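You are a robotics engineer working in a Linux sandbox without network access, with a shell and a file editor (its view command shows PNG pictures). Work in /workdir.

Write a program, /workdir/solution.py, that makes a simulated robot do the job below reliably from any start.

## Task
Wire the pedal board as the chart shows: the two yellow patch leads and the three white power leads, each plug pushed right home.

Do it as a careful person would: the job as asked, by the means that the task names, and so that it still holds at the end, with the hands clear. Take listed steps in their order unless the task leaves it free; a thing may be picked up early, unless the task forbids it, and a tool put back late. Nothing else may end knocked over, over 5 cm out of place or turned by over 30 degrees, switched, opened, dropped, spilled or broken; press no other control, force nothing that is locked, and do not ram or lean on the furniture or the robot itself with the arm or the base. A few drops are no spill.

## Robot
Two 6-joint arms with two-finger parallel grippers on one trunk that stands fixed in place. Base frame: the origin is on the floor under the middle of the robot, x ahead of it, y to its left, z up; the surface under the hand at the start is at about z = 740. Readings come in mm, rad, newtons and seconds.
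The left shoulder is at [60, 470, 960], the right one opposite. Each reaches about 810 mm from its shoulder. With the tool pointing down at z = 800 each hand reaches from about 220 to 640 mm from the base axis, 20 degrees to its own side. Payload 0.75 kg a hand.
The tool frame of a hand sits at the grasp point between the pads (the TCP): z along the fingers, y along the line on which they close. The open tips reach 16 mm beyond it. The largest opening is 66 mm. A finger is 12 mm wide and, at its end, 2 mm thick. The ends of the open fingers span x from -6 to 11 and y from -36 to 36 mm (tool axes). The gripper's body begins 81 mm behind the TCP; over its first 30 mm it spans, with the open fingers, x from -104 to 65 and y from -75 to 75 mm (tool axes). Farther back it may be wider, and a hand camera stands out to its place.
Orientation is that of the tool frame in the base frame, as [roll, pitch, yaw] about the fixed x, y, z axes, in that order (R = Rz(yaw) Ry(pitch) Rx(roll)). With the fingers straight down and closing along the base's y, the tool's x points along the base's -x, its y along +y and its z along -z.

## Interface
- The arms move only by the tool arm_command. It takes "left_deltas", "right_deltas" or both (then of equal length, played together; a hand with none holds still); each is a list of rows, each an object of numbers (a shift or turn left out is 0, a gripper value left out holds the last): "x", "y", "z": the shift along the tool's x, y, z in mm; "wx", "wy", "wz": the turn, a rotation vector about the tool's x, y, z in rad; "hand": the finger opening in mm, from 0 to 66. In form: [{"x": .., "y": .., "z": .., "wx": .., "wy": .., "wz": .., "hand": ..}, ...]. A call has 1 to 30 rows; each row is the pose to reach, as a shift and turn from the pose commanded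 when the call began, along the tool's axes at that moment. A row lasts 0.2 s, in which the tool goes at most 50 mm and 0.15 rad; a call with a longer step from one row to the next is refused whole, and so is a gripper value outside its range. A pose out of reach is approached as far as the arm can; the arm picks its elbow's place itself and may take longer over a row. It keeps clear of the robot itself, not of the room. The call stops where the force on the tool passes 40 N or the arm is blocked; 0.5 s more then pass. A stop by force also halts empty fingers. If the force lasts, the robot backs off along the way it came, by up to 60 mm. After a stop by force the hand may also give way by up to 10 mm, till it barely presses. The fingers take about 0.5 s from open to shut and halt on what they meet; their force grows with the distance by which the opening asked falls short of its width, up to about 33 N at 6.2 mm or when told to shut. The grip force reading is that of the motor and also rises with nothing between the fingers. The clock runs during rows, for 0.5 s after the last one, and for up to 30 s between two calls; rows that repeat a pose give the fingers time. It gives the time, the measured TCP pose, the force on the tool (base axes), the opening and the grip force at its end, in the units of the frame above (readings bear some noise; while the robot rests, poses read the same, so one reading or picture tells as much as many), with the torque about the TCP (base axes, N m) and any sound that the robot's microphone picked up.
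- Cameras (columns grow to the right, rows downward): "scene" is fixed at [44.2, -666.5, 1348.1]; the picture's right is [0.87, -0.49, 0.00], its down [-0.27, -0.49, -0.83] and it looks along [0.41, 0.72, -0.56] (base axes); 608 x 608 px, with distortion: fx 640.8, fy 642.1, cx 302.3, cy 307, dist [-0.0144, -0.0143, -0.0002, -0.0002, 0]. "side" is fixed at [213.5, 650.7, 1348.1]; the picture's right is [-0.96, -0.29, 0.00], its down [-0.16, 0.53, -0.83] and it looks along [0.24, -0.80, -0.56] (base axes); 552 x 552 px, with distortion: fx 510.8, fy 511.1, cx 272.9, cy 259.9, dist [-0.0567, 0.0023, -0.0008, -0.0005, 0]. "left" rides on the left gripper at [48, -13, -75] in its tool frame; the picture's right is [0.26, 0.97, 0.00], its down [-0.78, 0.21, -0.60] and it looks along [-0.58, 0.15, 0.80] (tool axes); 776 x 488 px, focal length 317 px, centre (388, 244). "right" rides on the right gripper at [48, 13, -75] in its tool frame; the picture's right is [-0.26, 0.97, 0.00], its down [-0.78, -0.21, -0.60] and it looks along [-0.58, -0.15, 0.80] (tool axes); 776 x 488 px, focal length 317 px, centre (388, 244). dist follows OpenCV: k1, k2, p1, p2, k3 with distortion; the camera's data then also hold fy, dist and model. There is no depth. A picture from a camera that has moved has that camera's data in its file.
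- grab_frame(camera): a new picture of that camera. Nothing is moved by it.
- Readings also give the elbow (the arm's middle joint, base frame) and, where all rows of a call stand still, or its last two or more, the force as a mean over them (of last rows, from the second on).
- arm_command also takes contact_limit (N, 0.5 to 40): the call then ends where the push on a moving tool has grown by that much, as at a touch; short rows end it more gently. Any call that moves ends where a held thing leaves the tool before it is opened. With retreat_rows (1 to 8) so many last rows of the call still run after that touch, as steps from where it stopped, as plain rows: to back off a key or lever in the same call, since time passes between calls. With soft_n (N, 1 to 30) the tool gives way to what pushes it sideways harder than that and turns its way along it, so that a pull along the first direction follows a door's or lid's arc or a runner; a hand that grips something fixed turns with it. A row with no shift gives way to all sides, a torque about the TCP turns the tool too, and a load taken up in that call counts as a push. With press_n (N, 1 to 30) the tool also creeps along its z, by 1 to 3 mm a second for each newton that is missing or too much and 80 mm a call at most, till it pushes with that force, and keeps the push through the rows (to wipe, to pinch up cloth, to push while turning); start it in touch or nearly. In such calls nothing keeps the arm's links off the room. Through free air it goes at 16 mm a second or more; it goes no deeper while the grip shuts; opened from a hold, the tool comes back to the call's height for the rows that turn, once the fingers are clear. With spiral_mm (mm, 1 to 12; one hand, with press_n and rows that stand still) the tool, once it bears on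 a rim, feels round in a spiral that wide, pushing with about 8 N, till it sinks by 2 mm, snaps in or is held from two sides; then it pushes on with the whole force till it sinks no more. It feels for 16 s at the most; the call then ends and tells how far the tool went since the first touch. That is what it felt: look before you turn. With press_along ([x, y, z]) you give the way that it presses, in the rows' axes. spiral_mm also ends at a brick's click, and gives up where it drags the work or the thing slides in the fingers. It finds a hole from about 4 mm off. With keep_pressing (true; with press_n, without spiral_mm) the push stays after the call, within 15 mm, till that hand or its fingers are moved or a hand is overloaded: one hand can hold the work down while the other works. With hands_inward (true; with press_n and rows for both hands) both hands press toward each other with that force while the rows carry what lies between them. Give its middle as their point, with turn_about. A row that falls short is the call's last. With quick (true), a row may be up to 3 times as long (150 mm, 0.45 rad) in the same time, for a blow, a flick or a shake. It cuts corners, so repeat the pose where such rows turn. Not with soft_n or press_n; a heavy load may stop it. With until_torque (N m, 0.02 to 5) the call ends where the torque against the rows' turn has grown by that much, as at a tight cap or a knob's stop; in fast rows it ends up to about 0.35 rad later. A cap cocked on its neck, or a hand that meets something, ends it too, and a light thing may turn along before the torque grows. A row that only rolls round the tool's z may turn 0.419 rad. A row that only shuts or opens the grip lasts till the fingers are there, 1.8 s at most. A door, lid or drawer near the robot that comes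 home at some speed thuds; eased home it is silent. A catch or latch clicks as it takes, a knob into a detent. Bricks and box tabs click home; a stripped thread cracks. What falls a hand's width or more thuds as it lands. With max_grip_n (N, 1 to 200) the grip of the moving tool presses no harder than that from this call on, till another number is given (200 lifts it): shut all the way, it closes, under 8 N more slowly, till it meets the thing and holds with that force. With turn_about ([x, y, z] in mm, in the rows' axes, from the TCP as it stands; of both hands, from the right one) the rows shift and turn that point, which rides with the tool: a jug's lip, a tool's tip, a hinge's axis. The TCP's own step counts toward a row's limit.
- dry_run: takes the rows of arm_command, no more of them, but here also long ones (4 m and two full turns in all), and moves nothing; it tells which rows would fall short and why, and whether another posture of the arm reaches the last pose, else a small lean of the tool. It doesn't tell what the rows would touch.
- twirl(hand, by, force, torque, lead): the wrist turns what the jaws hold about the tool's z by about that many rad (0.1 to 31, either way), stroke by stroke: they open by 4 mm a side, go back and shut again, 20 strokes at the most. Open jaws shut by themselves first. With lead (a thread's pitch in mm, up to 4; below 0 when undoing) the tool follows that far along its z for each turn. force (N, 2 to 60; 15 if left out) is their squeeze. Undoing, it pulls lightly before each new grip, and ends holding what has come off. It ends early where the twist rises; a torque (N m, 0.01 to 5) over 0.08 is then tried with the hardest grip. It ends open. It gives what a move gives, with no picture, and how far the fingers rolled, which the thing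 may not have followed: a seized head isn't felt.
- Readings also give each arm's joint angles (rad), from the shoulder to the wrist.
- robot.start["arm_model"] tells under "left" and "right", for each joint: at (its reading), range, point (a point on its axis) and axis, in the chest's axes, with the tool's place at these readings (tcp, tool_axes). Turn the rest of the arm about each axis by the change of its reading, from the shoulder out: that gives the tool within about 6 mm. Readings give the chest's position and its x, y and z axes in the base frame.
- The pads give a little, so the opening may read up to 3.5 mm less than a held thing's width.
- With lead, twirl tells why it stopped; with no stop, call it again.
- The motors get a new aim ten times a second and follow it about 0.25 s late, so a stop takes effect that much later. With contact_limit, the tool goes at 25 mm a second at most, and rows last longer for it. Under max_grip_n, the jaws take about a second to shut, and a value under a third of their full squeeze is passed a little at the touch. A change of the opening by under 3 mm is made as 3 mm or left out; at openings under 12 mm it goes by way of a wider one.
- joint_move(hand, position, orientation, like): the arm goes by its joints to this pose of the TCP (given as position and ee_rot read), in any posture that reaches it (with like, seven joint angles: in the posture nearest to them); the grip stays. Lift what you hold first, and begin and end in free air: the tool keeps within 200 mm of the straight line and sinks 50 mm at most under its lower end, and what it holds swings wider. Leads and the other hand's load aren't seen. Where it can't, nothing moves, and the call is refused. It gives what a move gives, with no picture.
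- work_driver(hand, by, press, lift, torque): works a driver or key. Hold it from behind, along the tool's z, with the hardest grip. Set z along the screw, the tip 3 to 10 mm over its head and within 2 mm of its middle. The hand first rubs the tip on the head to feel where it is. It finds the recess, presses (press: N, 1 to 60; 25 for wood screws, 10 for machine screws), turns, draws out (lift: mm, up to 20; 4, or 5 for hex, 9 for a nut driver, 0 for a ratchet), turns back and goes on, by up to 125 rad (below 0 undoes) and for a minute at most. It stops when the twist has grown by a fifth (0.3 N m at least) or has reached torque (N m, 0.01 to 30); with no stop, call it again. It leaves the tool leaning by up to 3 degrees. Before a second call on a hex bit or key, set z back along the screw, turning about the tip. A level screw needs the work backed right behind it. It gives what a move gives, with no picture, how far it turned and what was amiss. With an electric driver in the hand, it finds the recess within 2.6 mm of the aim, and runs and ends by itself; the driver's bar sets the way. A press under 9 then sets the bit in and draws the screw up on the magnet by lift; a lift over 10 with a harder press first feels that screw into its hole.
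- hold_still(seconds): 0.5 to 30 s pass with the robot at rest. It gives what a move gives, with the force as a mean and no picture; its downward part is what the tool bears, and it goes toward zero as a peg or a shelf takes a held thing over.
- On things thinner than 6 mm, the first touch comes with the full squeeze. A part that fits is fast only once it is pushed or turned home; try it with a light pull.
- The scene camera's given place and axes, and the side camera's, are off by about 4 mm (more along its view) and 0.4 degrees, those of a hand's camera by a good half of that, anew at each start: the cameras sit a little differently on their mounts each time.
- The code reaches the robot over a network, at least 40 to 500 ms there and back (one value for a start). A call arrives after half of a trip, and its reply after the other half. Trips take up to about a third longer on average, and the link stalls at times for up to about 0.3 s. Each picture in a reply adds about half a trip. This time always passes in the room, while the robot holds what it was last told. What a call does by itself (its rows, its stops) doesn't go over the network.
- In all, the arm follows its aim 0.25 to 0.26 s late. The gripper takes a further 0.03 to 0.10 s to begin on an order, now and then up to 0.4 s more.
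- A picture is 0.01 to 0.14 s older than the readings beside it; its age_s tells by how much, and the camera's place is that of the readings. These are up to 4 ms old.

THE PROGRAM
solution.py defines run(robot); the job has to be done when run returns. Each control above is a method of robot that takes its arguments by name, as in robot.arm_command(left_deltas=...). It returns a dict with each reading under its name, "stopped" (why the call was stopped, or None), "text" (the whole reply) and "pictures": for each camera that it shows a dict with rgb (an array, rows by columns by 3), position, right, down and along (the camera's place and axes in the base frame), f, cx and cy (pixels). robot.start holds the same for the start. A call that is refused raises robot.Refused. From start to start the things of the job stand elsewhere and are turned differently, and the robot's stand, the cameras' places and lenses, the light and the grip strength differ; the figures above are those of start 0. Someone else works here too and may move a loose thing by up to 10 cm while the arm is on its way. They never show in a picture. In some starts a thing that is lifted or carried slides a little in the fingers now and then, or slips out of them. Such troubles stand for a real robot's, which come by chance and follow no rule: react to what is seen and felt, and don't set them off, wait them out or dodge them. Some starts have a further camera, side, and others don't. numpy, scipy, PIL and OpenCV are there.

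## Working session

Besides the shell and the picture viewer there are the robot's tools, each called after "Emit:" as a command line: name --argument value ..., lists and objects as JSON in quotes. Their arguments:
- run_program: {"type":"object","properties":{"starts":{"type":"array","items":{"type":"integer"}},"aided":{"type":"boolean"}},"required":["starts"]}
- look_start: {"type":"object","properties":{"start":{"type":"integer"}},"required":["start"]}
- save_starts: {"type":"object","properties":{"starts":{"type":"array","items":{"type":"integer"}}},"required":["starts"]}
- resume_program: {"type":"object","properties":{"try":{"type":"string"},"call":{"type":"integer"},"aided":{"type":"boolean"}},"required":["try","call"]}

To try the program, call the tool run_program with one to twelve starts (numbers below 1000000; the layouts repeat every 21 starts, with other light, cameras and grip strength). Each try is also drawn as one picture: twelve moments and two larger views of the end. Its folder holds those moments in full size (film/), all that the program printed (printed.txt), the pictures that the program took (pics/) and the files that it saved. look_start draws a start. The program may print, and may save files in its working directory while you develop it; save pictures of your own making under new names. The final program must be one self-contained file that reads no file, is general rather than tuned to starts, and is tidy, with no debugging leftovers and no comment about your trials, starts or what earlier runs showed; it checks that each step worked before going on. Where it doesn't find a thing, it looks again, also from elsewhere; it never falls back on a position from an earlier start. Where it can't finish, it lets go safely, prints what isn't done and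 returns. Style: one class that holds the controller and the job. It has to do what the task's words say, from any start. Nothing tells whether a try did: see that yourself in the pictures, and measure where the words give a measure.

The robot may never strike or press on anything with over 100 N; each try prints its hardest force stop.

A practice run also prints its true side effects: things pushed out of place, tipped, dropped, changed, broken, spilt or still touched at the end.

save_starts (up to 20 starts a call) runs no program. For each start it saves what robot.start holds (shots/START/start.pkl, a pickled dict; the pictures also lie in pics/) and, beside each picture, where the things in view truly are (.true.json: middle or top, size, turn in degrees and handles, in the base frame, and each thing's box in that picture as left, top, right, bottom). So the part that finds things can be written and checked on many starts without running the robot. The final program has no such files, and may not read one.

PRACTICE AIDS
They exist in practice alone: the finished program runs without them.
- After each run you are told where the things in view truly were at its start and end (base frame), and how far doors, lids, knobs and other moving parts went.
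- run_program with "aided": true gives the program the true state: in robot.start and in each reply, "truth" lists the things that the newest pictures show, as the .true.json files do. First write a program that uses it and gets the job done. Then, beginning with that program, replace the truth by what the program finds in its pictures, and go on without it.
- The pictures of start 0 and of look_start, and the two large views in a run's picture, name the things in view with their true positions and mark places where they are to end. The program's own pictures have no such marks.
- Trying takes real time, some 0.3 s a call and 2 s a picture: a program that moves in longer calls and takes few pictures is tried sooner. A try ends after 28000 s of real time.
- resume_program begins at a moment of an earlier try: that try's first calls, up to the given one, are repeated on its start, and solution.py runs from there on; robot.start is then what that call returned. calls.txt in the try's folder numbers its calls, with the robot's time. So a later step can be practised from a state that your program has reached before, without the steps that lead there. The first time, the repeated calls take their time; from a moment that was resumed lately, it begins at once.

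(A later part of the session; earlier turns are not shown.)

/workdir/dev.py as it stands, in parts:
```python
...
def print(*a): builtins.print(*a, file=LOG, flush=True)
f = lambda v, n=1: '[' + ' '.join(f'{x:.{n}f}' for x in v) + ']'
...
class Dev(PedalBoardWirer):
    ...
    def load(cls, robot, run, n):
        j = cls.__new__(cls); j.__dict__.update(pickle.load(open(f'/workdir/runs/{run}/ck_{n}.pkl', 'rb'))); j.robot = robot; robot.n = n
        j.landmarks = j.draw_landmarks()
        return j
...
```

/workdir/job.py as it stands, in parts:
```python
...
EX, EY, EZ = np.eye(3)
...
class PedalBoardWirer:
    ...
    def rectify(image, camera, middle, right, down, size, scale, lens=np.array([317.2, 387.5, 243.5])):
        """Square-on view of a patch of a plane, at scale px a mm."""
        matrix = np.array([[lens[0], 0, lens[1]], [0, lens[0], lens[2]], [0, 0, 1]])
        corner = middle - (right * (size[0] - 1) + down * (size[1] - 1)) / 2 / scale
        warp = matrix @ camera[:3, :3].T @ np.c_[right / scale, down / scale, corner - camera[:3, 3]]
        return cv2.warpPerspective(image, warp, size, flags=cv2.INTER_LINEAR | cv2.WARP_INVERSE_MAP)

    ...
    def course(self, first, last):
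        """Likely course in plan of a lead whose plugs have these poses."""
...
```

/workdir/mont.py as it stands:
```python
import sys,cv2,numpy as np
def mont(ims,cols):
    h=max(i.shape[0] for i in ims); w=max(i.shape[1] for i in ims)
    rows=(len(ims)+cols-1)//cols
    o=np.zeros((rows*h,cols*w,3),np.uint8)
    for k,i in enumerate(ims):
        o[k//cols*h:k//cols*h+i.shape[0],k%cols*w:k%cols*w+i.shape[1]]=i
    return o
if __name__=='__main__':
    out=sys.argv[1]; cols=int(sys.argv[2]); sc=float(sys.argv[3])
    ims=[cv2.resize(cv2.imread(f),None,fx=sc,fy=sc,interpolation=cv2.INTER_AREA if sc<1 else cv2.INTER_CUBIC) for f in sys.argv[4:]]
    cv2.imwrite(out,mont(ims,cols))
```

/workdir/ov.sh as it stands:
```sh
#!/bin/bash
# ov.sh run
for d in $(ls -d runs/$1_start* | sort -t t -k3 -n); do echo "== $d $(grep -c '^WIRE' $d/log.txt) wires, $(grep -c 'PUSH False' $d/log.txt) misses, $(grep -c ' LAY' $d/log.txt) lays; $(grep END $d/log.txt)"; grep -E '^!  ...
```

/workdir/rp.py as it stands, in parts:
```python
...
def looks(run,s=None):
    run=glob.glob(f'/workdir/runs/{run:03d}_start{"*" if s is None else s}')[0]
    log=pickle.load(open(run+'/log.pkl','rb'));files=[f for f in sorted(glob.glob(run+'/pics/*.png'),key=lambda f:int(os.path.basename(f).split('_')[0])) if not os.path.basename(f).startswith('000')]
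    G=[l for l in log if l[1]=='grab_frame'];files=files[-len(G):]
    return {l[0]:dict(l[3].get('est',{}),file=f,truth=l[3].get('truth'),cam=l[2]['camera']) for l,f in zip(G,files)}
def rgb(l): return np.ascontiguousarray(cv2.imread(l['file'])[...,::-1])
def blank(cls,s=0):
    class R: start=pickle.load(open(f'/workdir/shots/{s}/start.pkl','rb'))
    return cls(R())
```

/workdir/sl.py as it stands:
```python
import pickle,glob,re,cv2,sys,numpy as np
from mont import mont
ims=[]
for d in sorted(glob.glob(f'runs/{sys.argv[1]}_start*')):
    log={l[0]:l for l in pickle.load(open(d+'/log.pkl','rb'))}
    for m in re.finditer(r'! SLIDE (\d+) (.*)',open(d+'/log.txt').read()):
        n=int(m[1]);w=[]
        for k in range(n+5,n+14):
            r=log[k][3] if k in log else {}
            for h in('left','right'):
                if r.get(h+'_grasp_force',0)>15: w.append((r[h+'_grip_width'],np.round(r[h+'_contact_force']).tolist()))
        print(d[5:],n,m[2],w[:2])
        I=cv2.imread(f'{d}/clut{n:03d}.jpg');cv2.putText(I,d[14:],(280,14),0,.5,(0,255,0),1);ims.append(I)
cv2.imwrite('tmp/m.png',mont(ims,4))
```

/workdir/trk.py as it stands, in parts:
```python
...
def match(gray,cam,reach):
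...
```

Emit:
run_program --starts '[108,109,110,111,112,113,114,115,116,117,118,119]' --aided true

```text
start 108: the program ran to its end; ended at 852 s after 439 calls; force stops 0; side effects: none; picture: runs/029_start108/film.png
truly, at the start (base frame, mm): yellow patch lead middle [317.0, 66.0, 743.0]; yellow patch plug middle [413.0, 125.0, 747.0], turned 109.0 degrees; yellow patch plug middle [429.0, 80.0, 747.0], turned 109.0 degrees; yellow patch lead middle [273.0, -86.0, 745.0]; yellow patch plug middle [382.0, -119.0, 747.0], turned 64.0 degrees; yellow patch plug middle [359.0, -159.0, 747.0], turned 60.0 degrees; white power lead middle [322.0, 153.0, 742.0]; white power plug middle [414.0, 219.0, 745.0], turned 113.0 degrees; white power plug middle [433.0, 175.0, 745.0], turned 113.0 degrees; white power lead middle [270.0, -38.0, 742.0]; white power plug middle [380.0, -11.0, 745.0], turned 91.0 degrees; white power plug middle [381.0, -59.0, 745.0], turned 91.0 degrees; white power lead middle [263.0, -279.0, 742.0]; white power plug middle [360.0, -222.0, 745.0], turned 108.0 degrees; white power plug middle [376.0, -267.0, 745.0], turned 108.0 degrees; pedal board middle [555.0, -32.0, 782.0], turned -91.0 degrees
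truly, at the end (base frame, mm): yellow patch lead middle [397.0, 36.0, 768.0]; yellow patch plug middle [499.0, 124.0, 786.0], turned 89.0 degrees; yellow patch plug middle [496.0, -56.0, 786.0], turned 89.0 degrees; yellow patch lead middle [387.0, -159.0, 765.0]; yellow patch plug middle [495.0, -136.0, 786.0], turned 89.0 degrees; yellow patch plug middle [494.0, -186.0, 786.0], turned 89.0 degrees; white power lead middle [381.0, 117.0, 764.0]; white power plug middle [489.0, 164.0, 786.0], turned 89.0 degrees; white power plug middle [488.0, 74.0, 786.0], turned 89.0 degrees; white power lead middle [379.0, -53.0, 763.0]; white power plug middle [487.0, -6.0, 786.0], turned 89.0 degrees; white power plug middle [485.0, -96.0, 786.0], turned 89.0 degrees; white power lead middle [398.0, -93.0, 772.0]; white power plug middle [487.0, 34.0, 786.0], turned 89.0 degrees; white power plug middle [483.0, -225.0, 786.0], turned 89.0 degrees; red-tipped pole piece middle [330.0, 355.0, 754.0], turned -90.0 degrees
truly, parts that move: brown flat box left front ear turns from 90 (shut) to 0 (open) degrees: -0 at the start, -0 to -0 on the way, -0 at the end

start 109: the program ran to its end; ended at 868 s after 412 calls; force stops 0; side effects: none; picture: runs/029_start109/film.png
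truly, at the start (base frame, mm): yellow patch lead middle [261.0, 246.0, 743.0]; yellow patch plug middle [371.0, 269.0, 747.0], turned 89.0 degrees; yellow patch plug middle [371.0, 221.0, 747.0], turned 89.0 degrees; yellow patch lead middle [266.0, -27.0, 743.0]; yellow patch plug middle [349.0, 50.0, 747.0], turned 121.0 degrees; yellow patch plug middle [373.0, 9.0, 747.0], turned 121.0 degrees; white power lead middle [287.0, 416.0, 742.0]; white power plug middle [393.0, 376.0, 745.0], turned 57.0 degrees; white power plug middle [367.0, 336.0, 745.0], turned 57.0 degrees; white power lead middle [285.0, 169.0, 742.0]; white power plug middle [398.0, 182.0, 745.0], turned 84.0 degrees; white power plug middle [393.0, 134.0, 745.0], turned 84.0 degrees; white power lead middle [325.0, -109.0, 742.0]; white power plug middle [425.0, -55.0, 745.0], turned 106.0 degrees; white power plug middle [438.0, -102.0, 745.0], turned 106.0 degrees; blue-tipped pole piece middle [366.0, 505.0, 754.0], turned -90.0 degrees
truly, at the end (base frame, mm): yellow patch lead middle [409.0, 220.0, 768.0]; yellow patch plug middle [518.0, 300.0, 786.0], turned 84.0 degrees; yellow patch plug middle [500.0, 121.0, 786.0], turned 84.0 degrees; yellow patch lead middle [380.0, 26.0, 769.0]; yellow patch plug middle [491.0, 42.0, 786.0], turned 84.0 degrees; yellow patch plug middle [486.0, -8.0, 786.0], turned 84.0 degrees; white power lead middle [400.0, 304.0, 764.0]; white power plug middle [512.0, 341.0, 786.0], turned 84.0 degrees; white power plug middle [503.0, 252.0, 786.0], turned 84.0 degrees; white power lead middle [383.0, 135.0, 762.0]; white power plug middle [494.0, 172.0, 786.0], turned 84.0 degrees; white power plug middle [485.0, 83.0, 786.0], turned 84.0 degrees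; white power lead middle [399.0, 92.0, 770.0]; white power plug middle [498.0, 212.0, 786.0], turned 85.0 degrees; white power plug middle [472.0, -47.0, 786.0], turned 84.0 degrees; white rewound pickup middle [490.0, -263.0, 749.0], turned -6.0 degrees
truly, parts that move: brown flat box left front ear turns from 90 (shut) to 0 (open) degrees: -0 at the start, -0 to -0 on the way, -0 at the end

start 110: the program ran to its end; ended at 684 s after 419 calls; force stops 0; side effects: none; picture: runs/029_start110/film.png
truly, at the start (base frame, mm): yellow patch lead middle [301.0, 197.0, 743.0]; yellow patch plug middle [414.0, 191.0, 747.0], turned 75.0 degrees; yellow patch plug middle [402.0, 145.0, 747.0], turned 75.0 degrees; yellow patch lead middle [308.0, -9.0, 744.0]; yellow patch plug middle [421.0, -5.0, 747.0], turned 82.0 degrees; yellow patch plug middle [412.0, -52.0, 747.0], turned 79.0 degrees; white power lead middle [307.0, 331.0, 742.0]; white power plug middle [418.0, 308.0, 745.0], turned 66.0 degrees; white power plug middle [398.0, 264.0, 745.0], turned 66.0 degrees; white power lead middle [332.0, 56.0, 742.0]; white power plug middle [441.0, 85.0, 745.0], turned 93.0 degrees; white power plug middle [444.0, 37.0, 745.0], turned 93.0 degrees; white power lead middle [284.0, -168.0, 742.0]; white power plug middle [385.0, -119.0, 745.0], turned 104.0 degrees; white power plug middle [397.0, -165.0, 745.0], turned 104.0 degrees; white rewound pickup middle [490.0, -313.0, 749.0], turned -6.0 degrees
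truly, at the end (base frame, mm): yellow patch lead middle [416.0, 148.0, 768.0]; yellow patch plug middle [510.0, 246.0, 786.0], turned 94.0 degrees; yellow patch plug middle [522.0, 67.0, 786.0], turned 93.0 degrees; yellow patch lead middle [421.0, -43.0, 765.0]; yellow patch plug middle [527.0, -13.0, 786.0], turned 94.0 degrees; yellow patch plug middle [530.0, -63.0, 786.0], turned 94.0 degrees; white power lead middle [393.0, 230.0, 764.0]; white power plug middle [497.0, 285.0, 786.0], turned 94.0 degrees; white power plug middle [503.0, 196.0, 786.0], turned 94.0 degrees; white power lead middle [405.0, 60.0, 764.0]; white power plug middle [508.0, 116.0, 786.0], turned 94.0 degrees; white power plug middle [514.0, 26.0, 786.0], turned 94.0 degrees; white power lead middle [427.0, 20.0, 774.0]; white power plug middle [506.0, 155.0, 787.0], turned 94.0 degrees; white power plug middle [522.0, -104.0, 786.0], turned 94.0 degrees; white rewound pickup middle [490.0, -313.0, 749.0], turned -6.0 degrees
truly, parts that move: brown flat box left front ear turns from 90 (shut) to 0 (open) degrees: -0 at the start, -0 to -0 on the way, -0 at the end

start 111: the program ran to its end; ended at 646 s after 379 calls; force stops 0; side effects: none; picture: runs/029_start111/film.png
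truly, at the start (base frame, mm): yellow patch lead middle [268.0, 53.0, 743.0]; yellow patch plug middle [379.0, 73.0, 747.0], turned 88.0 degrees; yellow patch plug middle [378.0, 25.0, 747.0], turned 88.0 degrees; yellow patch lead middle [320.0, -217.0, 744.0]; yellow patch plug middle [400.0, -136.0, 747.0], turned 123.0 degrees; yellow patch plug middle [424.0, -176.0, 747.0], turned 124.0 degrees; white power lead middle [380.0, 122.0, 742.0]; white power plug middle [481.0, 86.0, 745.0], turned 68.0 degrees; white power plug middle [463.0, 41.0, 745.0], turned 68.0 degrees; white power lead middle [338.0, -24.0, 742.0]; white power plug middle [451.0, -36.0, 745.0], turned 72.0 degrees; white power plug middle [436.0, -82.0, 745.0], turned 72.0 degrees; white power lead middle [302.0, -252.0, 743.0]; white power plug middle [413.0, -242.0, 746.0], turned 84.0 degrees; white power plug middle [411.0, -279.0, 745.0], turned 87.0 degrees; red-tipped pole piece middle [330.0, 355.0, 754.0], turned -90.0 degrees
truly, at the end (base frame, mm): yellow patch lead middle [425.0, 13.0, 769.0]; yellow patch plug middle [528.0, 101.0, 786.0], turned 89.0 degrees; yellow patch plug middle [523.0, -79.0, 786.0], turned 88.0 degrees; yellow patch lead middle [413.0, -177.0, 766.0]; yellow patch plug middle [521.0, -159.0, 786.0], turned 89.0 degrees; yellow patch plug middle [520.0, -209.0, 786.0], turned 89.0 degrees; white power lead middle [413.0, 116.0, 763.0]; white power plug middle [518.0, 141.0, 786.0], turned 89.0 degrees; white power plug middle [516.0, 51.0, 786.0], turned 89.0 degrees; white power lead middle [406.0, -75.0, 763.0]; white power plug middle [514.0, -29.0, 786.0], turned 89.0 degrees; white power plug middle [512.0, -118.0, 786.0], turned 88.0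 degrees; white power lead middle [425.0, -117.0, 772.0]; white power plug middle [515.0, 11.0, 786.0], turned 89.0 degrees; white power plug middle [509.0, -248.0, 786.0], turned 88.0 degrees; red-tipped pole piece middle [330.0, 355.0, 754.0], turned -90.0 degrees
truly, parts that move: brown flat box left front ear turns from 90 (shut) to 0 (open) degrees: -0 at the start, -0 to -0 on the way, -0 at the end

start 112: the program ran to its end; ended at 783 s after 439 calls; force stops 0; side effects: none; picture: runs/029_start112/film.png
truly, at the start (base frame, mm): yellow patch lead middle [252.0, 150.0, 744.0]; yellow patch plug middle [362.0, 177.0, 747.0], turned 92.0 degrees; yellow patch plug middle [363.0, 128.0, 747.0], turned 89.0 degrees; yellow patch lead middle [307.0, -62.0, 743.0]; yellow patch plug middle [414.0, -27.0, 747.0], turned 96.0 degrees; yellow patch plug middle [419.0, -75.0, 747.0], turned 96.0 degrees; white power lead middle [344.0, 236.0, 742.0]; white power plug middle [454.0, 261.0, 745.0], turned 90.0 degrees; white power plug middle [454.0, 213.0, 745.0], turned 90.0 degrees; white power lead middle [306.0, 101.0, 742.0]; white power plug middle [417.0, 81.0, 745.0], turned 68.0 degrees; white power plug middle [399.0, 37.0, 745.0], turned 68.0 degrees; white power lead middle [324.0, -221.0, 742.0]; white power plug middle [408.0, -145.0, 745.0], turned 120.0 degrees; white power plug middle [432.0, -186.0, 745.0], turned 120.0 degrees; pedal board middle [578.0, 74.0, 782.0], turned -94.0 degrees
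truly, at the end (base frame, mm): yellow patch lead middle [425.0, 151.0, 768.0]; yellow patch plug middle [532.0, 233.0, 786.0], turned 86.0 degrees; yellow patch plug middle [518.0, 54.0, 786.0], turned 85.0 degrees; yellow patch lead middle [402.0, -43.0, 765.0]; yellow patch plug middle [512.0, -26.0, 786.0], turned 86.0 degrees; yellow patch plug middle [508.0, -76.0, 786.0], turned 86.0 degrees; white power lead middle [414.0, 234.0, 764.0]; white power plug middle [525.0, 274.0, 786.0], turned 86.0 degrees; white power plug middle [518.0, 184.0, 786.0], turned 86.0 degrees; white power lead middle [402.0, 64.0, 762.0]; white power plug middle [512.0, 104.0, 786.0], turned 86.0 degrees; white power plug middle [505.0, 15.0, 786.0], turned 86.0 degrees; white power lead middle [418.0, 21.0, 773.0]; white power plug middle [515.0, 144.0, 786.0], turned 86.0 degrees; white power plug middle [495.0, -115.0, 786.0], turned 85.0 degrees; white rewound pickup middle [490.0, -313.0, 749.0], turned -6.0 degrees
truly, parts that move: brown flat box left front ear turns from 90 (shut) to 0 (open) degrees: -0 at the start, -0 to -0 on the way, -0 at the end; brown flat box left side turns from 90 (shut) to 0 (open) degrees: 0 at the start, 0 to 0 on the way, 0 at the end

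start 113: the program ran to its end; ended at 716 s after 403 calls; force stops 0; side effects: none; picture: runs/029_start113/film.png
truly, at the start (base frame, mm): yellow patch lead middle [257.0, 82.0, 743.0]; yellow patch plug middle [366.0, 114.0, 747.0], turned 94.0 degrees; yellow patch plug middle [369.0, 67.0, 747.0], turned 94.0 degrees; yellow patch lead middle [301.0, -98.0, 745.0]; yellow patch plug middle [414.0, -96.0, 747.0], turned 82.0 degrees; yellow patch plug middle [404.0, -142.0, 747.0], turned 77.0 degrees; white power lead middle [304.0, 236.0, 742.0]; white power plug middle [414.0, 262.0, 745.0], turned 91.0 degrees; white power plug middle [415.0, 214.0, 745.0], turned 91.0 degrees; white power lead middle [283.0, -54.0, 742.0]; white power plug middle [377.0, 9.0, 745.0], turned 112.0 degrees; white power plug middle [392.0, -33.0, 745.0], turned 110.0 degrees; white power lead middle [336.0, -286.0, 742.0]; white power plug middle [417.0, -207.0, 745.0], turned 122.0 degrees; white power plug middle [442.0, -247.0, 745.0], turned 122.0 degrees; pedal board middle [578.0, -23.0, 782.0], turned -90.0 degrees
truly, at the end (base frame, mm): yellow patch lead middle [423.0, 40.0, 766.0]; yellow patch plug middle [522.0, 131.0, 786.0], turned 90.0 degrees; yellow patch plug middle [522.0, -49.0, 786.0], turned 90.0 degrees; yellow patch lead middle [415.0, -154.0, 766.0]; yellow patch plug middle [523.0, -129.0, 786.0], turned 90.0 degrees; yellow patch plug middle [523.0, -179.0, 786.0], turned 90.0 degrees; white power lead middle [404.0, 123.0, 764.0]; white power plug middle [511.0, 171.0, 786.0], turned 90.0 degrees; white power plug middle [512.0, 81.0, 786.0], turned 90.0 degrees; white power lead middle [405.0, -46.0, 763.0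]; white power plug middle [512.0, 1.0, 786.0], turned 90.0 degrees; white power plug middle [512.0, -89.0, 786.0], turned 90.0 degrees; white power lead middle [426.0, -88.0, 770.0]; white power plug middle [512.0, 41.0, 786.0], turned 91.0 degrees; white power plug middle [513.0, -218.0, 786.0], turned 90.0 degrees; red-tipped pole piece middle [330.0, 355.0, 754.0], turned -90.0 degrees
truly, parts that move: brown flat box left front ear turns from 90 (shut) to 0 (open) degrees: -0 at the start, -0 to -0 on the way, -0 at the end

start 114: the program ran to its end; ended at 970 s after 488 calls; force stops 0; side effects: none; picture: runs/029_start114/film.png
truly, at the start (base frame, mm): yellow patch lead middle [305.0, 224.0, 743.0]; yellow patch plug middle [418.0, 236.0, 747.0], turned 84.0 degrees; yellow patch plug middle [413.0, 188.0, 747.0], turned 84.0 degrees; yellow patch lead middle [273.0, -50.0, 744.0]; yellow patch plug middle [370.0, 9.0, 747.0], turned 112.0 degrees; yellow patch plug middle [385.0, -35.0, 747.0], turned 108.0 degrees; white power lead middle [331.0, 334.0, 742.0]; white power plug middle [435.0, 380.0, 745.0], turned 101.0 degrees; white power plug middle [444.0, 333.0, 745.0], turned 101.0 degrees; white power lead middle [328.0, 115.0, 742.0]; white power plug middle [439.0, 132.0, 745.0], turned 86.0 degrees; white power plug middle [436.0, 84.0, 745.0], turned 86.0 degrees; white power lead middle [285.0, -123.0, 742.0]; white power plug middle [394.0, -107.0, 745.0], turned 89.0 degrees; white power plug middle [396.0, -154.0, 745.0], turned 85.0 degrees; pedal board middle [555.0, 162.0, 782.0], turned -92.0 degrees
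truly, at the end (base frame, mm): yellow patch lead middle [414.0, 243.0, 768.0]; yellow patch plug middle [522.0, 323.0, 786.0], turned 85.0 degrees; yellow patch plug middle [506.0, 144.0, 786.0], turned 85.0 degrees; yellow patch lead middle [389.0, 49.0, 767.0]; yellow patch plug middle [499.0, 64.0, 786.0], turned 85.0 degrees; yellow patch plug middle [495.0, 15.0, 786.0], turned 85.0 degrees; white power lead middle [404.0, 326.0, 764.0]; white power plug middle [515.0, 364.0, 786.0], turned 85.0 degrees; white power plug middle [507.0, 275.0, 786.0], turned 85.0 degrees; white power lead middle [389.0, 153.0, 763.0]; white power plug middle [500.0, 195.0, 786.0], turned 85.0 degrees; white power plug middle [492.0, 105.0, 786.0], turned 85.0 degrees; white power lead middle [406.0, 113.0, 770.0]; white power plug middle [503.0, 234.0, 786.0], turned 86.0 degrees; white power plug middle [481.0, -24.0, 786.0], turned 85.0 degrees; white rewound pickup middle [490.0, -263.0, 749.0], turned -6.0 degrees
truly, parts that move: brown flat box left front ear turns from 90 (shut) to 0 (open) degrees: -0 at the start, -0 to -0 on the way, -0 at the end

start 115: the program ran to its end; ended at 670 s after 425 calls; force stops 0; side effects: none; picture: runs/029_start115/film.png
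truly, at the start (base frame, mm): yellow patch lead middle [267.0, 162.0, 743.0]; yellow patch plug middle [351.0, 239.0, 747.0], turned 120.0 degrees; yellow patch plug middle [375.0, 198.0, 747.0], turned 120.0 degrees; yellow patch lead middle [305.0, -41.0, 743.0]; yellow patch plug middle [407.0, 8.0, 747.0], turned 105.0 degrees; yellow patch plug middle [419.0, -39.0, 747.0], turned 101.0 degrees; white power lead middle [320.0, 294.0, 742.0]; white power plug middle [427.0, 329.0, 745.0], turned 96.0 degrees; white power plug middle [432.0, 281.0, 745.0], turned 96.0 degrees; white power lead middle [283.0, 44.0, 742.0]; white power plug middle [367.0, 120.0, 745.0], turned 120.0 degrees; white power plug middle [391.0, 79.0, 745.0], turned 120.0 degrees; white power lead middle [307.0, -113.0, 742.0]; white power plug middle [416.0, -88.0, 745.0], turned 96.0 degrees; white power plug middle [419.0, -136.0, 745.0], turned 89.0 degrees; red-tipped pole piece middle [330.0, 505.0, 754.0], turned -90.0 degrees
truly, at the end (base frame, mm): yellow patch lead middle [406.0, 187.0, 768.0]; yellow patch plug middle [510.0, 273.0, 786.0], turned 88.0 degrees; yellow patch plug middle [502.0, 93.0, 786.0], turned 87.0 degrees; yellow patch lead middle [388.0, -8.0, 769.0]; yellow patch plug middle [498.0, 13.0, 786.0], turned 87.0 degrees; yellow patch plug middle [496.0, -37.0, 786.0], turned 87.0 degrees; white power lead middle [392.0, 271.0, 765.0]; white power plug middle [501.0, 313.0, 786.0], turned 88.0 degrees; white power plug middle [497.0, 223.0, 786.0], turned 88.0 degrees; white power lead middle [385.0, 100.0, 762.0]; white power plug middle [494.0, 144.0, 786.0], turned 88.0 degrees; white power plug middle [490.0, 54.0, 786.0], turned 87.0 degrees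; white power lead middle [403.0, 57.0, 771.0]; white power plug middle [496.0, 183.0, 786.0], turned 88.0 degrees; white power plug middle [484.0, -76.0, 786.0], turned 87.0 degrees; white rewound pickup middle [490.0, -263.0, 749.0], turned -6.0 degrees
truly, parts that move: brown flat box left front ear turns from 90 (shut) to 0 (open) degrees: -0 at the start, -0 to -0 on the way, -0 at the end

start 116: the program ran to its end; ended at 894 s after 457 calls; force stops 0; side effects: none; picture: runs/029_start116/film.png
truly, at the start (base frame, mm): yellow patch lead middle [322.0, 215.0, 745.0]; yellow patch plug middle [429.0, 247.0, 747.0], turned 97.0 degrees; yellow patch plug middle [435.0, 212.0, 747.0], turned 98.0 degrees; yellow patch lead middle [259.0, -16.0, 744.0]; yellow patch plug middle [351.0, 52.0, 747.0], turned 115.0 degrees; yellow patch plug middle [370.0, 7.0, 747.0], turned 111.0 degrees; white power lead middle [349.0, 317.0, 742.0]; white power plug middle [458.0, 346.0, 745.0], turned 92.0 degrees; white power plug middle [460.0, 298.0, 745.0], turned 92.0 degrees; white power lead middle [291.0, 208.0, 743.0]; white power plug middle [396.0, 170.0, 746.0], turned 59.0 degrees; white power plug middle [370.0, 126.0, 745.0], turned 59.0 degrees; white power lead middle [293.0, -56.0, 742.0]; white power plug middle [406.0, -46.0, 745.0], turned 84.0 degrees; white power plug middle [400.0, -94.0, 745.0], turned 82.0 degrees; pedal board middle [580.0, 103.0, 782.0], turned -93.0 degrees
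truly, at the end (base frame, mm): yellow patch lead middle [426.0, 174.0, 766.0]; yellow patch plug middle [530.0, 261.0, 786.0], turned 87.0 degrees; yellow patch plug middle [520.0, 81.0, 786.0], turned 87.0 degrees; yellow patch lead middle [408.0, -12.0, 764.0]; yellow patch plug middle [516.0, 1.0, 786.0], turned 87.0 degrees; yellow patch plug middle [513.0, -49.0, 786.0], turned 87.0 degrees; white power lead middle [412.0, 259.0, 764.0]; white power plug middle [522.0, 301.0, 786.0], turned 87.0 degrees; white power plug middle [517.0, 211.0, 786.0], turned 87.0 degrees; white power lead middle [417.0, 109.0, 765.0]; white power plug middle [512.0, 131.0, 786.0], turned -93.0 degrees; white power plug middle [507.0, 42.0, 786.0], turned -94.0 degrees; white power lead middle [421.0, 48.0, 772.0]; white power plug middle [515.0, 171.0, 786.0], turned 87.0 degrees; white power plug middle [500.0, -88.0, 786.0], turned 86.0 degrees; white rewound pickup middle [490.0, -263.0, 749.0], turned -6.0 degrees
truly, parts that move: brown flat box left front ear turns from 90 (shut) to 0 (open) degrees: -0 at the start, -0 to -0 on the way, -0 at the end

start 117: the program ran to its end; ended at 720 s after 393 calls; force stops 0; side effects: none; picture: runs/029_start117/film.png
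truly, at the start (base frame, mm): yellow patch lead middle [288.0, 64.0, 743.0]; yellow patch plug middle [390.0, 113.0, 747.0], turned 103.0 degrees; yellow patch plug middle [401.0, 67.0, 747.0], turned 103.0 degrees; yellow patch lead middle [309.0, -95.0, 746.0]; yellow patch plug middle [417.0, -128.0, 747.0], turned 60.0 degrees; yellow patch plug middle [394.0, -171.0, 747.0], turned 60.0 degrees; white power lead middle [354.0, 197.0, 742.0]; white power plug middle [440.0, 271.0, 745.0], turned 118.0 degrees; white power plug middle [463.0, 228.0, 745.0], turned 118.0 degrees; white power lead middle [305.0, -79.0, 742.0]; white power plug middle [402.0, -21.0, 745.0], turned 111.0 degrees; white power plug middle [415.0, -62.0, 745.0], turned 104.0 degrees; white power lead middle [359.0, -248.0, 742.0]; white power plug middle [470.0, -228.0, 745.0], turned 88.0 degrees; white power plug middle [469.0, -276.0, 745.0], turned 88.0 degrees; red-tipped pole piece middle [330.0, 355.0, 754.0], turned -90.0 degrees
truly, at the end (base frame, mm): yellow patch lead middle [422.0, 54.0, 768.0]; yellow patch plug middle [519.0, 147.0, 786.0], turned 92.0 degrees; yellow patch plug middle [525.0, -32.0, 786.0], turned 92.0 degrees; yellow patch lead middle [420.0, -142.0, 767.0]; yellow patch plug middle [528.0, -113.0, 786.0], turned 92.0 degrees; yellow patch plug middle [530.0, -162.0, 786.0], turned 92.0 degrees; white power lead middle [402.0, 138.0, 766.0]; white power plug middle [508.0, 187.0, 786.0], turned 92.0 degrees; white power plug middle [511.0, 97.0, 786.0], turned 92.0 degrees; white power lead middle [409.0, -36.0, 762.0]; white power plug middle [514.0, 17.0, 786.0], turned 92.0 degrees; white power plug middle [516.0, -73.0, 786.0], turned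 92.0 degrees; white power lead middle [430.0, -74.0, 770.0]; white power plug middle [512.0, 57.0, 786.0], turned 93.0 degrees; white power plug middle [521.0, -203.0, 786.0], turned 92.0 degrees; red-tipped pole piece middle [330.0, 355.0, 754.0], turned -90.0 degrees
truly, parts that move: brown flat box left front ear turns from 90 (shut) to 0 (open) degrees: -0 at the start, -0 to -0 on the way, -0 at the end

start 118: the program ran to its end; ended at 668 s after 401 calls; force stops 0; side effects: none; picture: runs/029_start118/film.png
truly, at the start (base frame, mm): yellow patch lead middle [300.0, 238.0, 743.0]; yellow patch plug middle [413.0, 241.0, 747.0], turned 79.0 degrees; yellow patch plug middle [404.0, 194.0, 747.0], turned 79.0 degrees; yellow patch lead middle [353.0, 33.0, 743.0]; yellow patch plug middle [466.0, 19.0, 747.0], turned 70.0 degrees; yellow patch plug middle [449.0, -26.0, 747.0], turned 70.0 degrees; white power lead middle [341.0, 335.0, 742.0]; white power plug middle [442.0, 386.0, 745.0], turned 104.0 degrees; white power plug middle [454.0, 339.0, 745.0], turned 104.0 degrees; white power lead middle [350.0, 137.0, 742.0]; white power plug middle [462.0, 128.0, 745.0], turned 73.0 degrees; white power plug middle [448.0, 82.0, 745.0], turned 73.0 degrees; white power lead middle [338.0, -60.0, 742.0]; white power plug middle [450.0, -75.0, 745.0], turned 70.0 degrees; white power plug middle [434.0, -120.0, 745.0], turned 70.0 degrees; pedal board middle [596.0, 109.0, 782.0], turned -85.0 degrees
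truly, at the end (base frame, mm): yellow patch lead middle [433.0, 155.0, 766.0]; yellow patch plug middle [523.0, 258.0, 786.0], turned 95.0 degrees; yellow patch plug middle [540.0, 79.0, 786.0], turned 95.0 degrees; yellow patch lead middle [442.0, -35.0, 765.0]; yellow patch plug middle [547.0, -1.0, 786.0], turned 95.0 degrees; yellow patch plug middle [552.0, -51.0, 786.0], turned 95.0 degrees; white power lead middle [407.0, 239.0, 764.0]; white power plug middle [509.0, 297.0, 786.0], turned 96.0 degrees; white power plug middle [517.0, 207.0, 786.0], turned 95.0 degrees; white power lead middle [422.0, 77.0, 763.0]; white power plug middle [525.0, 127.0, 786.0], turned 95.0 degrees; white power plug middle [533.0, 38.0, 786.0], turned 95.0 degrees; white power lead middle [446.0, 29.0, 774.0]; white power plug middle [521.0, 167.0, 786.0], turned 96.0 degrees; white power plug middle [545.0, -92.0, 786.0], turned 95.0 degrees; brown flat box left front ear middle [410.0, -362.0, 741.0], turned to -0.0 degrees (shut 90.0, open 0.0)
truly, parts that move: brown flat box inner wall turns from 90 (shut) to 0 (open) degrees: -0 at the start, -0 to -0 on the way, -0 at the end; brown flat box left front ear turns from 90 (shut) to 0 (open) degrees: -0 at the start, -0 to -0 on the way, -0 at the end

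start 119: the program ran to its end; ended at 749 s after 436 calls; force stops 0; side effects: none; picture: runs/029_start119/film.png
truly, at the start (base frame, mm): yellow patch lead middle [315.0, 273.0, 743.0]; yellow patch plug middle [421.0, 234.0, 747.0], turned 57.0 degrees; yellow patch plug middle [395.0, 193.0, 747.0], turned 57.0 degrees; yellow patch lead middle [332.0, 37.0, 743.0]; yellow patch plug middle [445.0, 34.0, 747.0], turned 76.0 degrees; yellow patch plug middle [434.0, -13.0, 747.0], turned 76.0 degrees; white power lead middle [304.0, 360.0, 742.0]; white power plug middle [417.0, 353.0, 745.0], turned 74.0 degrees; white power plug middle [404.0, 307.0, 745.0], turned 74.0 degrees; white power lead middle [368.0, 127.0, 742.0]; white power plug middle [480.0, 146.0, 745.0], turned 87.0 degrees; white power plug middle [477.0, 98.0, 745.0], turned 87.0 degrees; white power lead middle [368.0, -173.0, 742.0]; white power plug middle [457.0, -103.0, 745.0], turned 116.0 degrees; white power plug middle [478.0, -146.0, 745.0], turned 116.0 degrees; blue-tipped pole piece middle [416.0, 505.0, 754.0], turned -90.0 degrees
truly, at the end (base frame, mm): yellow patch lead middle [457.0, 211.0, 765.0]; yellow patch plug middle [558.0, 299.0, 786.0], turned 89.0 degrees; yellow patch plug middle [554.0, 120.0, 786.0], turned 88.0 degrees; yellow patch lead middle [452.0, 40.0, 779.0]; yellow patch plug middle [552.0, 40.0, 786.0], turned 89.0 degrees; yellow patch plug middle [550.0, -10.0, 786.0], turned 89.0 degrees; white power lead middle [440.0, 294.0, 764.0]; white power plug middle [549.0, 340.0, 786.0], turned 89.0 degrees; white power plug middle [546.0, 250.0, 786.0], turned 89.0 degrees; white power lead middle [437.0, 125.0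, 763.0]; white power plug middle [545.0, 170.0, 786.0], turned 89.0 degrees; white power plug middle [542.0, 80.0, 786.0], turned 89.0 degrees; white power lead middle [454.0, 82.0, 787.0]; white power plug middle [545.0, 210.0, 786.0], turned 89.0 degrees; white power plug middle [539.0, -50.0, 786.0], turned 87.0 degrees; brown flat box left front ear middle [410.0, -362.0, 741.0], turned to -0.0 degrees (shut 90.0, open 0.0)
truly, parts that move: brown flat box inner wall turns from 90 (shut) to 0 (open) degrees: -0 at the start, -0 to -0 on the way, -0 at the end; brown flat box left front ear turns from 90 (shut) to 0 (open) degrees: -0 at the start, -0 to -0 on the way, -0 at the end
```

```bash
cd /workdir; ./ov.sh 029 14 2>&1 | grep -v '^Setback' | cut -c1-150; cat > od.py <<'E'
import re,glob,sys,numpy as np
for d in sorted(sum([glob.glob(f'runs/{r}_start*') for r in sys.argv[1:]],[])):
    o='';cur=None;t=open(d+'/log.txt').read()
    for l in t.split('\n'):
        m=re.match(r'(WIRE|RESEAT) \d+ (.*)',l)
        if m: cur='w' if ' V ' in m.group(2) else 'Y'
        if l.startswith(' PUSH True snap True'): o+=cur
        if l.startswith(' PUSH False'): o+='x'
        if l.startswith(' LAY'): o+='.'
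        if l.startswith('! SLIDE'): o+='s'
        if l.startswith('! SETBACK'): o+='!'
    B=re.findall(r'look \d+ \w+ m=(\d+) .* board \[(.*?)\] (\S+)',t)
    B=[np.r_[list(map(float,b.split())),float(y)] for m,b,y in B if int(m)>8]
    s=int(d.split('start')[1]); print(s%21,s,o,f'board {np.hypot(*(B[-1]-B[0])[:2]):.0f} mm {(B[-1]-B[0])[3]*.0573:.1f} deg','clutter',[int(n) for n in re.findall(r'clutter \d+ (\d+)',t) if n!='0'])
E
python3 od.py 029
```

```text
== runs/029_start108 13 wires, 0 misses, 3 lays; END real 1891 calls 439
INSPECT 437 y-105:0.2 y-155:0.2 y155:-0.2 y-25:0.1 w195:-0.0 w105:-0.1 w25:-0.1 w-65:-0.1 w65:-0.0 w-195:-0.0
== runs/029_start109 14 wires, 0 misses, 2 lays; END real 1836 calls 411
! SETBACK 39 ['wire', 'wire', 'pick', 'pick', 'pinch']
! SLIDE 204 POWER 18 V site 10 by [23 27]
INSPECT 409 y155:0.1 y-25:-0.0 y-105:-0.1 y-155:0.0 w25:-0.1 w-65:0.0 w65:-0.1 w-195:-0.1 w195:-0.1 w105:-0.0
== runs/029_start110 15 wires, 0 misses, 3 lays; END real 1626 calls 419
! SLIDE 113 CHORUS IN site -19 by [-42 16]
! SLIDE 129 CHORUS IN site -19 by [9 23]
INSPECT 417 y-105:-0.3 y-155:0.2 y155:-0.1 y-25:-0.3 w25:-0.4 w-65:0.0 w65:-0.3 w-195:-0.0 w195:-0.1 w105:-0.1
== runs/029_start111 12 wires, 0 misses, 2 lays; END real 1477 calls 379
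INSPECT 377 y-105:-0.2 y-155:0.3 y155:0.1 y-25:-0.3 w25:-0.1 w-65:0.0 w195:-0.1 w105:0.1 w65:-0.1 w-195:-0.3
== runs/029_start112 16 wires, 0 misses, 4 lays; END real 1901 calls 439
! SLIDE 136 CHORUS IN site 10 by [43 29]
! SLIDE 150 CHORUS IN site 10 by [17 31]
INSPECT 437 y-105:-0.0 y-155:-0.1 y155:0.1 y-25:0.3 w25:0.1 w-65:0.1 w65:-0.1 w-195:-0.2 w195:-0.1 w105:-0.0
== runs/029_start113 13 wires, 0 misses, 2 lays; END real 1665 calls 403
! SLIDE 244 POWER 18 V site -19 by [-23 -10]
INSPECT 401 y-105:-0.1 y-155:0.2 y155:0.0 y-25:-0.1 w65:0.3 w-195:-0.1 w195:-0.0 w105:-0.1 w25:0.2 w-65:0.2
== runs/029_start114 16 wires, 1 misses, 5 lays; END real 2232 calls 488
 FAST 175 True
RESEAT 181 FUZZ OUT 11.32850349650309
! SETBACK 395 ['advance', 'wire', 'wire', 'clutter', 'clutter']
INSPECT 486 y155:0.3 y-25:-0.1 y-105:-0.0 y-155:0.0 w25:-0.1 w-65:0.1 w195:0.1 w105:0.0 w65:0.1 w-195:-0.2
== runs/029_start115 15 wires, 0 misses, 4 lays; END real 1583 calls 425
! SLIDE 243 POWER 18 V site 10 by [16 19]
INSPECT 423 y155:0.2 y-25:-0.1 y-105:0.0 y-155:0.2 w65:-0.2 w-195:-0.1 w25:-0.1 w-65:0.0 w195:-0.1 w105:0.0
== runs/029_start116 15 wires, 0 misses, 5 lays; END real 2063 calls 457
! SETBACK 235 ['wire', 'insert', 'make_fast', 'make_fast', 'see_hold']
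INSPECT 455 y155:0.2 y-25:-0.1 y-105:0.1 y-155:0.1 w65:-0.2 w-195:-0.2 w25:-0.0 w-65:0.1 w195:0.2 w105:-0.0
== runs/029_start117 12 wires, 1 misses, 1 lays; END real 1561 calls 393
! SLIDE 289 POWER 18 V site 10 by [18 17]
INSPECT 391 y155:0.2 y-25:-0.2 y-105:-0.2 y-155:0.2 w195:-0.1 w105:-0.2 w25:-0.1 w-65:0.0 w65:0.3 w-195:-0.1
== runs/029_start118 14 wires, 0 misses, 4 lays; END real 1613 calls 401
INSPECT 399 y-105:-0.0 y-155:0.1 y155:0.1 y-25:0.0 w65:-0.0 w-195:-0.1 w25:0.1 w-65:0.0 w195:-0.1 w105:-0.0
== runs/029_start119 15 wires, 1 misses, 3 lays; END real 1761 calls 436
! SLIDE 95 DELAY IN site 10 by [-17 -19]
! SLIDE 146 CHORUS IN site 10 by [28 -43]
INSPECT 434 y-105:-0.3 y-155:0.1 y155:-0.1 y-25:-0.5 w25:-0.4 w-65:0.1 w195:-0.2 w105:-0.2 w65:-0.2 w-195:-0.2
3 108 ..YYYYwwww.ww board 6 mm -0.9 deg clutter []
4 109 .!YYYYswwww.ww board 3 mm 0.6 deg clutter [2, 116]
5 110 ..YYssYYwwww.ww board 12 mm -0.9 deg clutter [43, 38, 1]
6 111 ..YYYYwwwwww board 7 mm -1.5 deg clutter []
7 112 ...YYssYYwwww.ww board 2 mm 0.7 deg clutter [54, 63, 142]
8 113 ..YYYYwswwwww board 6 mm -0.8 deg clutter [167]
9 114 ...YYY.Ywwxww.!ww board 12 mm -2.8 deg clutter []
10 115 ...YYYYwswww.ww board 2 mm 0.7 deg clutter [165]
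11 116 ....YYY!.Ywwwwww board 2 mm 0.3 deg clutter []
12 117 .YYYxYwwwswww board 1 mm -0.9 deg clutter [167]
13 118 ...YYYYwwww.ww board 2 mm 0.1 deg clutter []
14 119 ..YsYsYYwwxww.ww board 2 mm 0.2 deg clutter [15, 124, 3]
```

```bash
cd /workdir && python3 sl.py 029; for s in 110 112 113 115 117 119 109; do echo == $s; grep -E '^  loose|^WIRE|SLIDE| LAY' runs/029_start$s/log.txt | cut -c1-215 | grep -B3 -A1 SLIDE | head -12; done
```

```text
029_start109 204 POWER 18 V site 10 by [23 27] [(9.7, [0.0, 1.0, 4.0]), (9.7, [-4.0, 2.0, 2.0])]
029_start110 113 CHORUS IN site -19 by [-42 16] [(5.3, [-1.0, 1.0, 3.0]), (5.3, [2.0, -4.0, -2.0])]
029_start110 129 CHORUS IN site -19 by [9 23] [(5.6, [-0.0, 1.0, 1.0]), (5.6, [3.0, -3.0, -3.0])]
029_start112 136 CHORUS IN site 10 by [43 29] [(12.9, [-0.0, 0.0, 1.0]), (12.9, [-3.0, 3.0, -0.0])]
029_start112 150 CHORUS IN site 10 by [17 31] [(12.6, [-2.0, -0.0, 10.0]), (12.6, [2.0, -5.0, -1.0])]
029_start113 244 POWER 18 V site -19 by [-23 -10] [(5.3, [-2.0, 3.0, 10.0]), (5.3, [3.0, -6.0, -1.0])]
029_start115 243 POWER 18 V site 10 by [16 19] [(9.6, [-0.0, 1.0, 11.0]), (9.6, [-0.0, 1.0, -3.0])]
029_start117 289 POWER 18 V site 10 by [18 17] [(9.8, [0.0, 1.0, 4.0]), (9.8, [4.0, -7.0, -2.0])]
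029_start119 95 DELAY IN site 10 by [-17 -19] [(12.7, [-2.0, -2.0, 1.0]), (12.7, [7.0, 7.0, -0.0])]
029_start119 146 CHORUS IN site 10 by [28 -43] [(12.5, [-4.0, 2.0, 4.0]), (12.5, [-5.0, 3.0, 1.0])]
== 110
WIRE 79 DELAY IN -155.0 real 285
  loose y[-98 105 341]>155 y[-115 56 339]>-25 w[-64 63 5]>25 w[-112 -55 350]>-65 w[-137 -198 10]>65 w[-129 -245 10]>-195 w[-78 216 332]>195 w[-101 174 333]>105
WIRE 110 CHORUS IN -25.0 real 345
! SLIDE 113 CHORUS IN site -19 by [-42 16]
  loose y[-98 105 341]>155 y[-156 69 339]>-25 w[-75 65 4]>25 w[-111 -56 345]>-65 w[-137 -198 10]>65 w[-129 -245 10]>-195 w[-78 216 333]>195 w[-101 174 333]>105
WIRE 127 CHORUS IN -25.0 real 386
! SLIDE 129 CHORUS IN site -19 by [9 23]
  loose y[-113 107 331]>155 y[-145 90 341]>-25 w[-75 64 10]>25 w[-111 -56 345]>-65 w[-137 -198 10]>65 w[-129 -245 10]>-195 w[-78 216 333]>195 w[-101 174 332]>105
== 112
WIRE 100 CHORUS OUT -105.0 real 370
  loose y[-163 87 6]>155 y[-161 54 5]>-25 w[-89 65 17]>25 w[-106 -54 342]>-65 w[-87 -223 34]>65 w[-60 -263 34]>-195 w[-113 251 32]>195 w[-107 204 27]>105
WIRE 133 CHORUS IN -25.0 real 445
! SLIDE 136 CHORUS IN site 10 by [43 29]
  loose y[-151 99 1]>155 y[-126 85 16]>-25 w[-46 78 5]>25 w[-104 -56 346]>-65 w[-87 -223 34]>65 w[-60 -263 34]>-195 w[-114 251 31]>195 w[-107 204 27]>105
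WIRE 148 CHORUS IN -25.0 real 491
! SLIDE 150 CHORUS IN site 10 by [17 31]
  loose y[-144 120 13]>155 y[-119 110 26]>-25 w[-32 85 355]>25 w[-98 -64 333]>-65 w[-87 -223 34]>65 w[-60 -263 34]>-195 w[-114 251 31]>195 w[-107 204 26]>105
== 113
WIRE 211 CHORUS 18 V -65.0 real 788
  loose w[-98 -176 32]>65 w[-72 -216 32]>-195 w[-96 287 1]>195 w[-95 239 1]>105 w[-144 66 23]>25
WIRE 242 POWER 18 V 25.0 real 918
! SLIDE 244 POWER 18 V site -19 by [-23 -10]
  loose w[-99 -176 32]>65 w[-72 -216 32]>-195 w[-96 287 1]>195 w[-95 239 1]>105 w[-181 83 73]>25
== 115
WIRE 213 CHORUS 18 V -65.0 real 773
  loose w[-68 -208 8]>65 w[-62 -258 1]>-195 w[-129 51 49]>25 w[-74 250 15]>195 w[-65 203 14]>105
WIRE 241 POWER 18 V 25.0 real 874
! SLIDE 243 POWER 18 V site 10 by [16 19]
  loose w[-68 -208 8]>65 w[-62 -258 1]>-195 w[-112 72 55]>25 w[-79 249 16]>195 w[-65 203 14]>105
== 117
WIRE 256 CHORUS 18 V -65.0 real 942
  loose w[-116 43 43]>25 w[-47 -220 355]>65 w[-61 -266 356]>-195
WIRE 287 POWER 18 V 25.0 real 1060
! SLIDE 289 POWER 18 V site 10 by [18 17]
  loose w[-101 58 48]>25 w[-47 -220 355]>65 w[-61 -266 356]>-195
== 119
WIRE 55 CHORUS OUT -105.0 real 219
  loose y[-87 -205 318]>-155 y[-135 84 329]>155 y[-160 43 331]>-25 w[-62 70 11]>25 w[-109 -53 350]>-65 w[-132 202 346]>195 w[-144 155 346]>105 w[-82 -243 27]>65 w[-60 -286 27]>-195
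WIRE 93 DELAY IN -155.0 real 309
! SLIDE 95 DELAY IN site 10 by [-17 -19]
  loose y[-99 -221 315]>-155 y[-135 84 329]>155 y[-160 43 331]>-25 w[-62 70 11]>25 w[-110 -53 351]>-65 w[-132 202 346]>195 w[-144 155 346]>105 w[-81 -246 26]>65 w[-60 -286 27]>-195
WIRE 107 DELAY IN -155.0 real 336
  loose y[-135 84 329]>155 y[-160 43 328]>-25 w[-62 69 15]>25 w[-109 -53 348]>-65 w[-132 202 346]>195 w[-144 155 345]>105 w[-82 -245 26]>65 w[-60 -286 26]>-195
WIRE 144 CHORUS IN -25.0 real 415
! SLIDE 146 CHORUS IN site 10 by [28 -43]
  loose y[-118 88 344]>155 y[-132 1 328]>-25 w[-45 21 357]>25 w[-100 -61 348]>-65 w[-132 202 346]>195 w[-144 156 346]>105 w[-82 -245 26]>65 w[-60 -286 26]>-195
== 109
WIRE 168 FUZZ OUT 155.0 real 744
  loose w[-100 25 5]>25 w[-157 -85 339]>-65 w[-46 -204 20]>65 w[-28 -248 22]>-195 w[-123 211 333]>195 w[-145 168 333]>105
WIRE 202 POWER 18 V 25.0 real 891
! SLIDE 204 POWER 18 V site 10 by [23 27]
  loose w[-77 52 6]>25 w[-156 -89 335]>-65 w[-46 -204 20]>65 w[-28 -248 22]>-195 w[-123 211 334]>195 w[-145 168 333]>105
```

View /workdir/tmp/m.png

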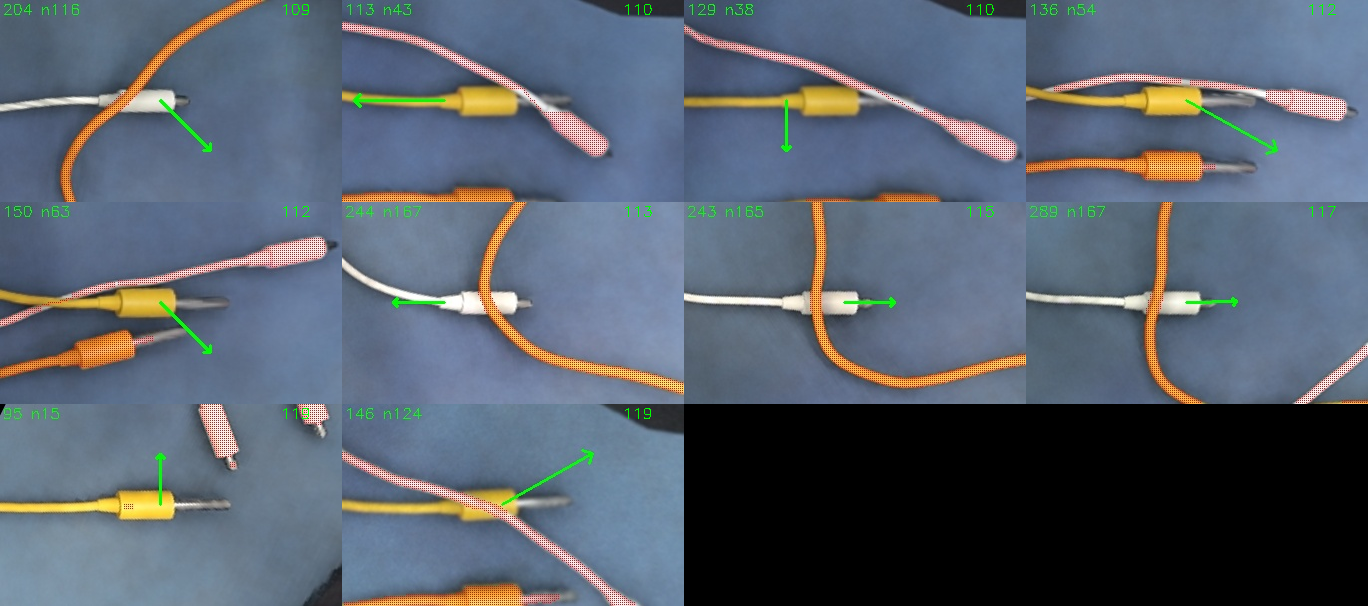

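```bash
cd /workdir && cat rp.py | head -30; ls runs/029_start117/pics | grep png | tail -8; grep -E 'look (28[0-9]|38[0-9]|39[0-9])' runs/029_start117/log.txt | cut -c1-90
```

```text
import pickle,glob,numpy as np,cv2,os,json
np.set_printoptions(linewidth=200,suppress=True,precision=2)
def looks(run,s=None):
    run=glob.glob(f'/workdir/runs/{run:03d}_start{"*" if s is None else s}')[0]
    log=pickle.load(open(run+'/log.pkl','rb'));files=[f for f in sorted(glob.glob(run+'/pics/*.png'),key=lambda f:int(os.path.basename(f).split('_')[0])) if not os.path.basename(f).startswith('000')]
    G=[l for l in log if l[1]=='grab_frame'];files=files[-len(G):]
    return {l[0]:dict(l[3].get('est',{}),file=f,truth=l[3].get('truth'),cam=l[2]['camera']) for l,f in zip(G,files)}
def rgb(l): return np.ascontiguousarray(cv2.imread(l['file'])[...,::-1])
def blank(cls,s=0):
    class R: start=pickle.load(open(f'/workdir/shots/{s}/start.pkl','rb'))
    return cls(R())
406_right.png
408_right.png
414_right.png
416_right.png
432_right.png
434_right.png
437_left.png
439_left.png
    look 287 left m=16 tcp [-164.1 49.7 135.1] corr [0.2 0.1 -0.4] [1 -0 2] board [-2.0 -4
    look 289 left m=15 tcp [-165.0 35.2 135.9] corr [0.1 -0.3 -0.6] [1 -1 1] board [-2.0 -
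    look 384 right m=10 tcp [-108.8 -176.2 140.1] corr [-0.2 0.0 -0.1] [-0 1 1] board [-1.
    look 386 right m=12 tcp [-110.6 -86.9 139.0] corr [-0.1 -0.1 -0.3] [-1 0 1] board [-1.
    look 389 left m=11 tcp [-107.3 43.5 141.5] corr [-0.1 -0.0 0.2] [-0 -0 -0] board [-1.2
    look 391 left m=10 tcp [-110.7 176.5 140.5] corr [-0.6 0.0 -0.4] [1 2 -1] board [-1.3 
```

```bash
cd /workdir && cat > cm.py <<'E'
from rp import *
from job import *
import sys
j=blank(PedalBoardWirer)
T=[]
for s,n in eval(sys.argv[1]):
    L=looks(29,s); l=L[n]; I=rgb(l).copy(); cam=l['camera']
    ck=max((int(f.split('ck_')[1][:-4]) for f in glob.glob(f'runs/029_start{s}/ck_*.pkl') if int(f.split('ck_')[1][:-4])<=n))
    P=pickle.load(open(f'runs/029_start{s}/ck_{ck}.pkl','rb'))['plugs']
    V=j.rectify(I,cam,np.array([-135,cam[1,3],-38.]),-EY,-EX,(660,480),1.5).copy()
    for a in P[::2]:
        c=j.course(a.pose,a.partner.pose)
        for x,y in c: cv2.circle(V,(int(330-(y-cam[1,3])*1.5),int(240-(x+135)*1.5)),2,(255,0,0) if a.kind=='yellow' else (0,255,0),-1)
    cv2.putText(V,f'{s} {n}',(5,20),0,.7,(0,255,0),2);T.append(V[...,::-1])
cv2.imwrite('tmp/m.png',np.vstack([np.hstack(T[i:i+2]) for i in range(0,len(T),2)]))
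E
for s in 110 112 119; do grep -E 'look|^WIRE' runs/029_start$s/log.txt | grep -A1 '^WIRE.*CHORUS IN' | head -2 | cut -c1-60; done
python3 cm.py "[(117,289),(117,389),(115,243),(110,113),(112,136),(119,146)]"
```

```text
WIRE 110 CHORUS IN -25.0 real 345
    look 113 left m=20 tcp [-167.5 62.9 138.6] corr [-0.4 0.
WIRE 133 CHORUS IN -25.0 real 445
    look 136 left m=26 tcp [-214.4 51.2 139.3] corr [0.0 0.3
WIRE 144 CHORUS IN -25.0 real 415
    look 146 left m=25 tcp [-212.2 50.2 144.3] corr [0.1 -0.
```

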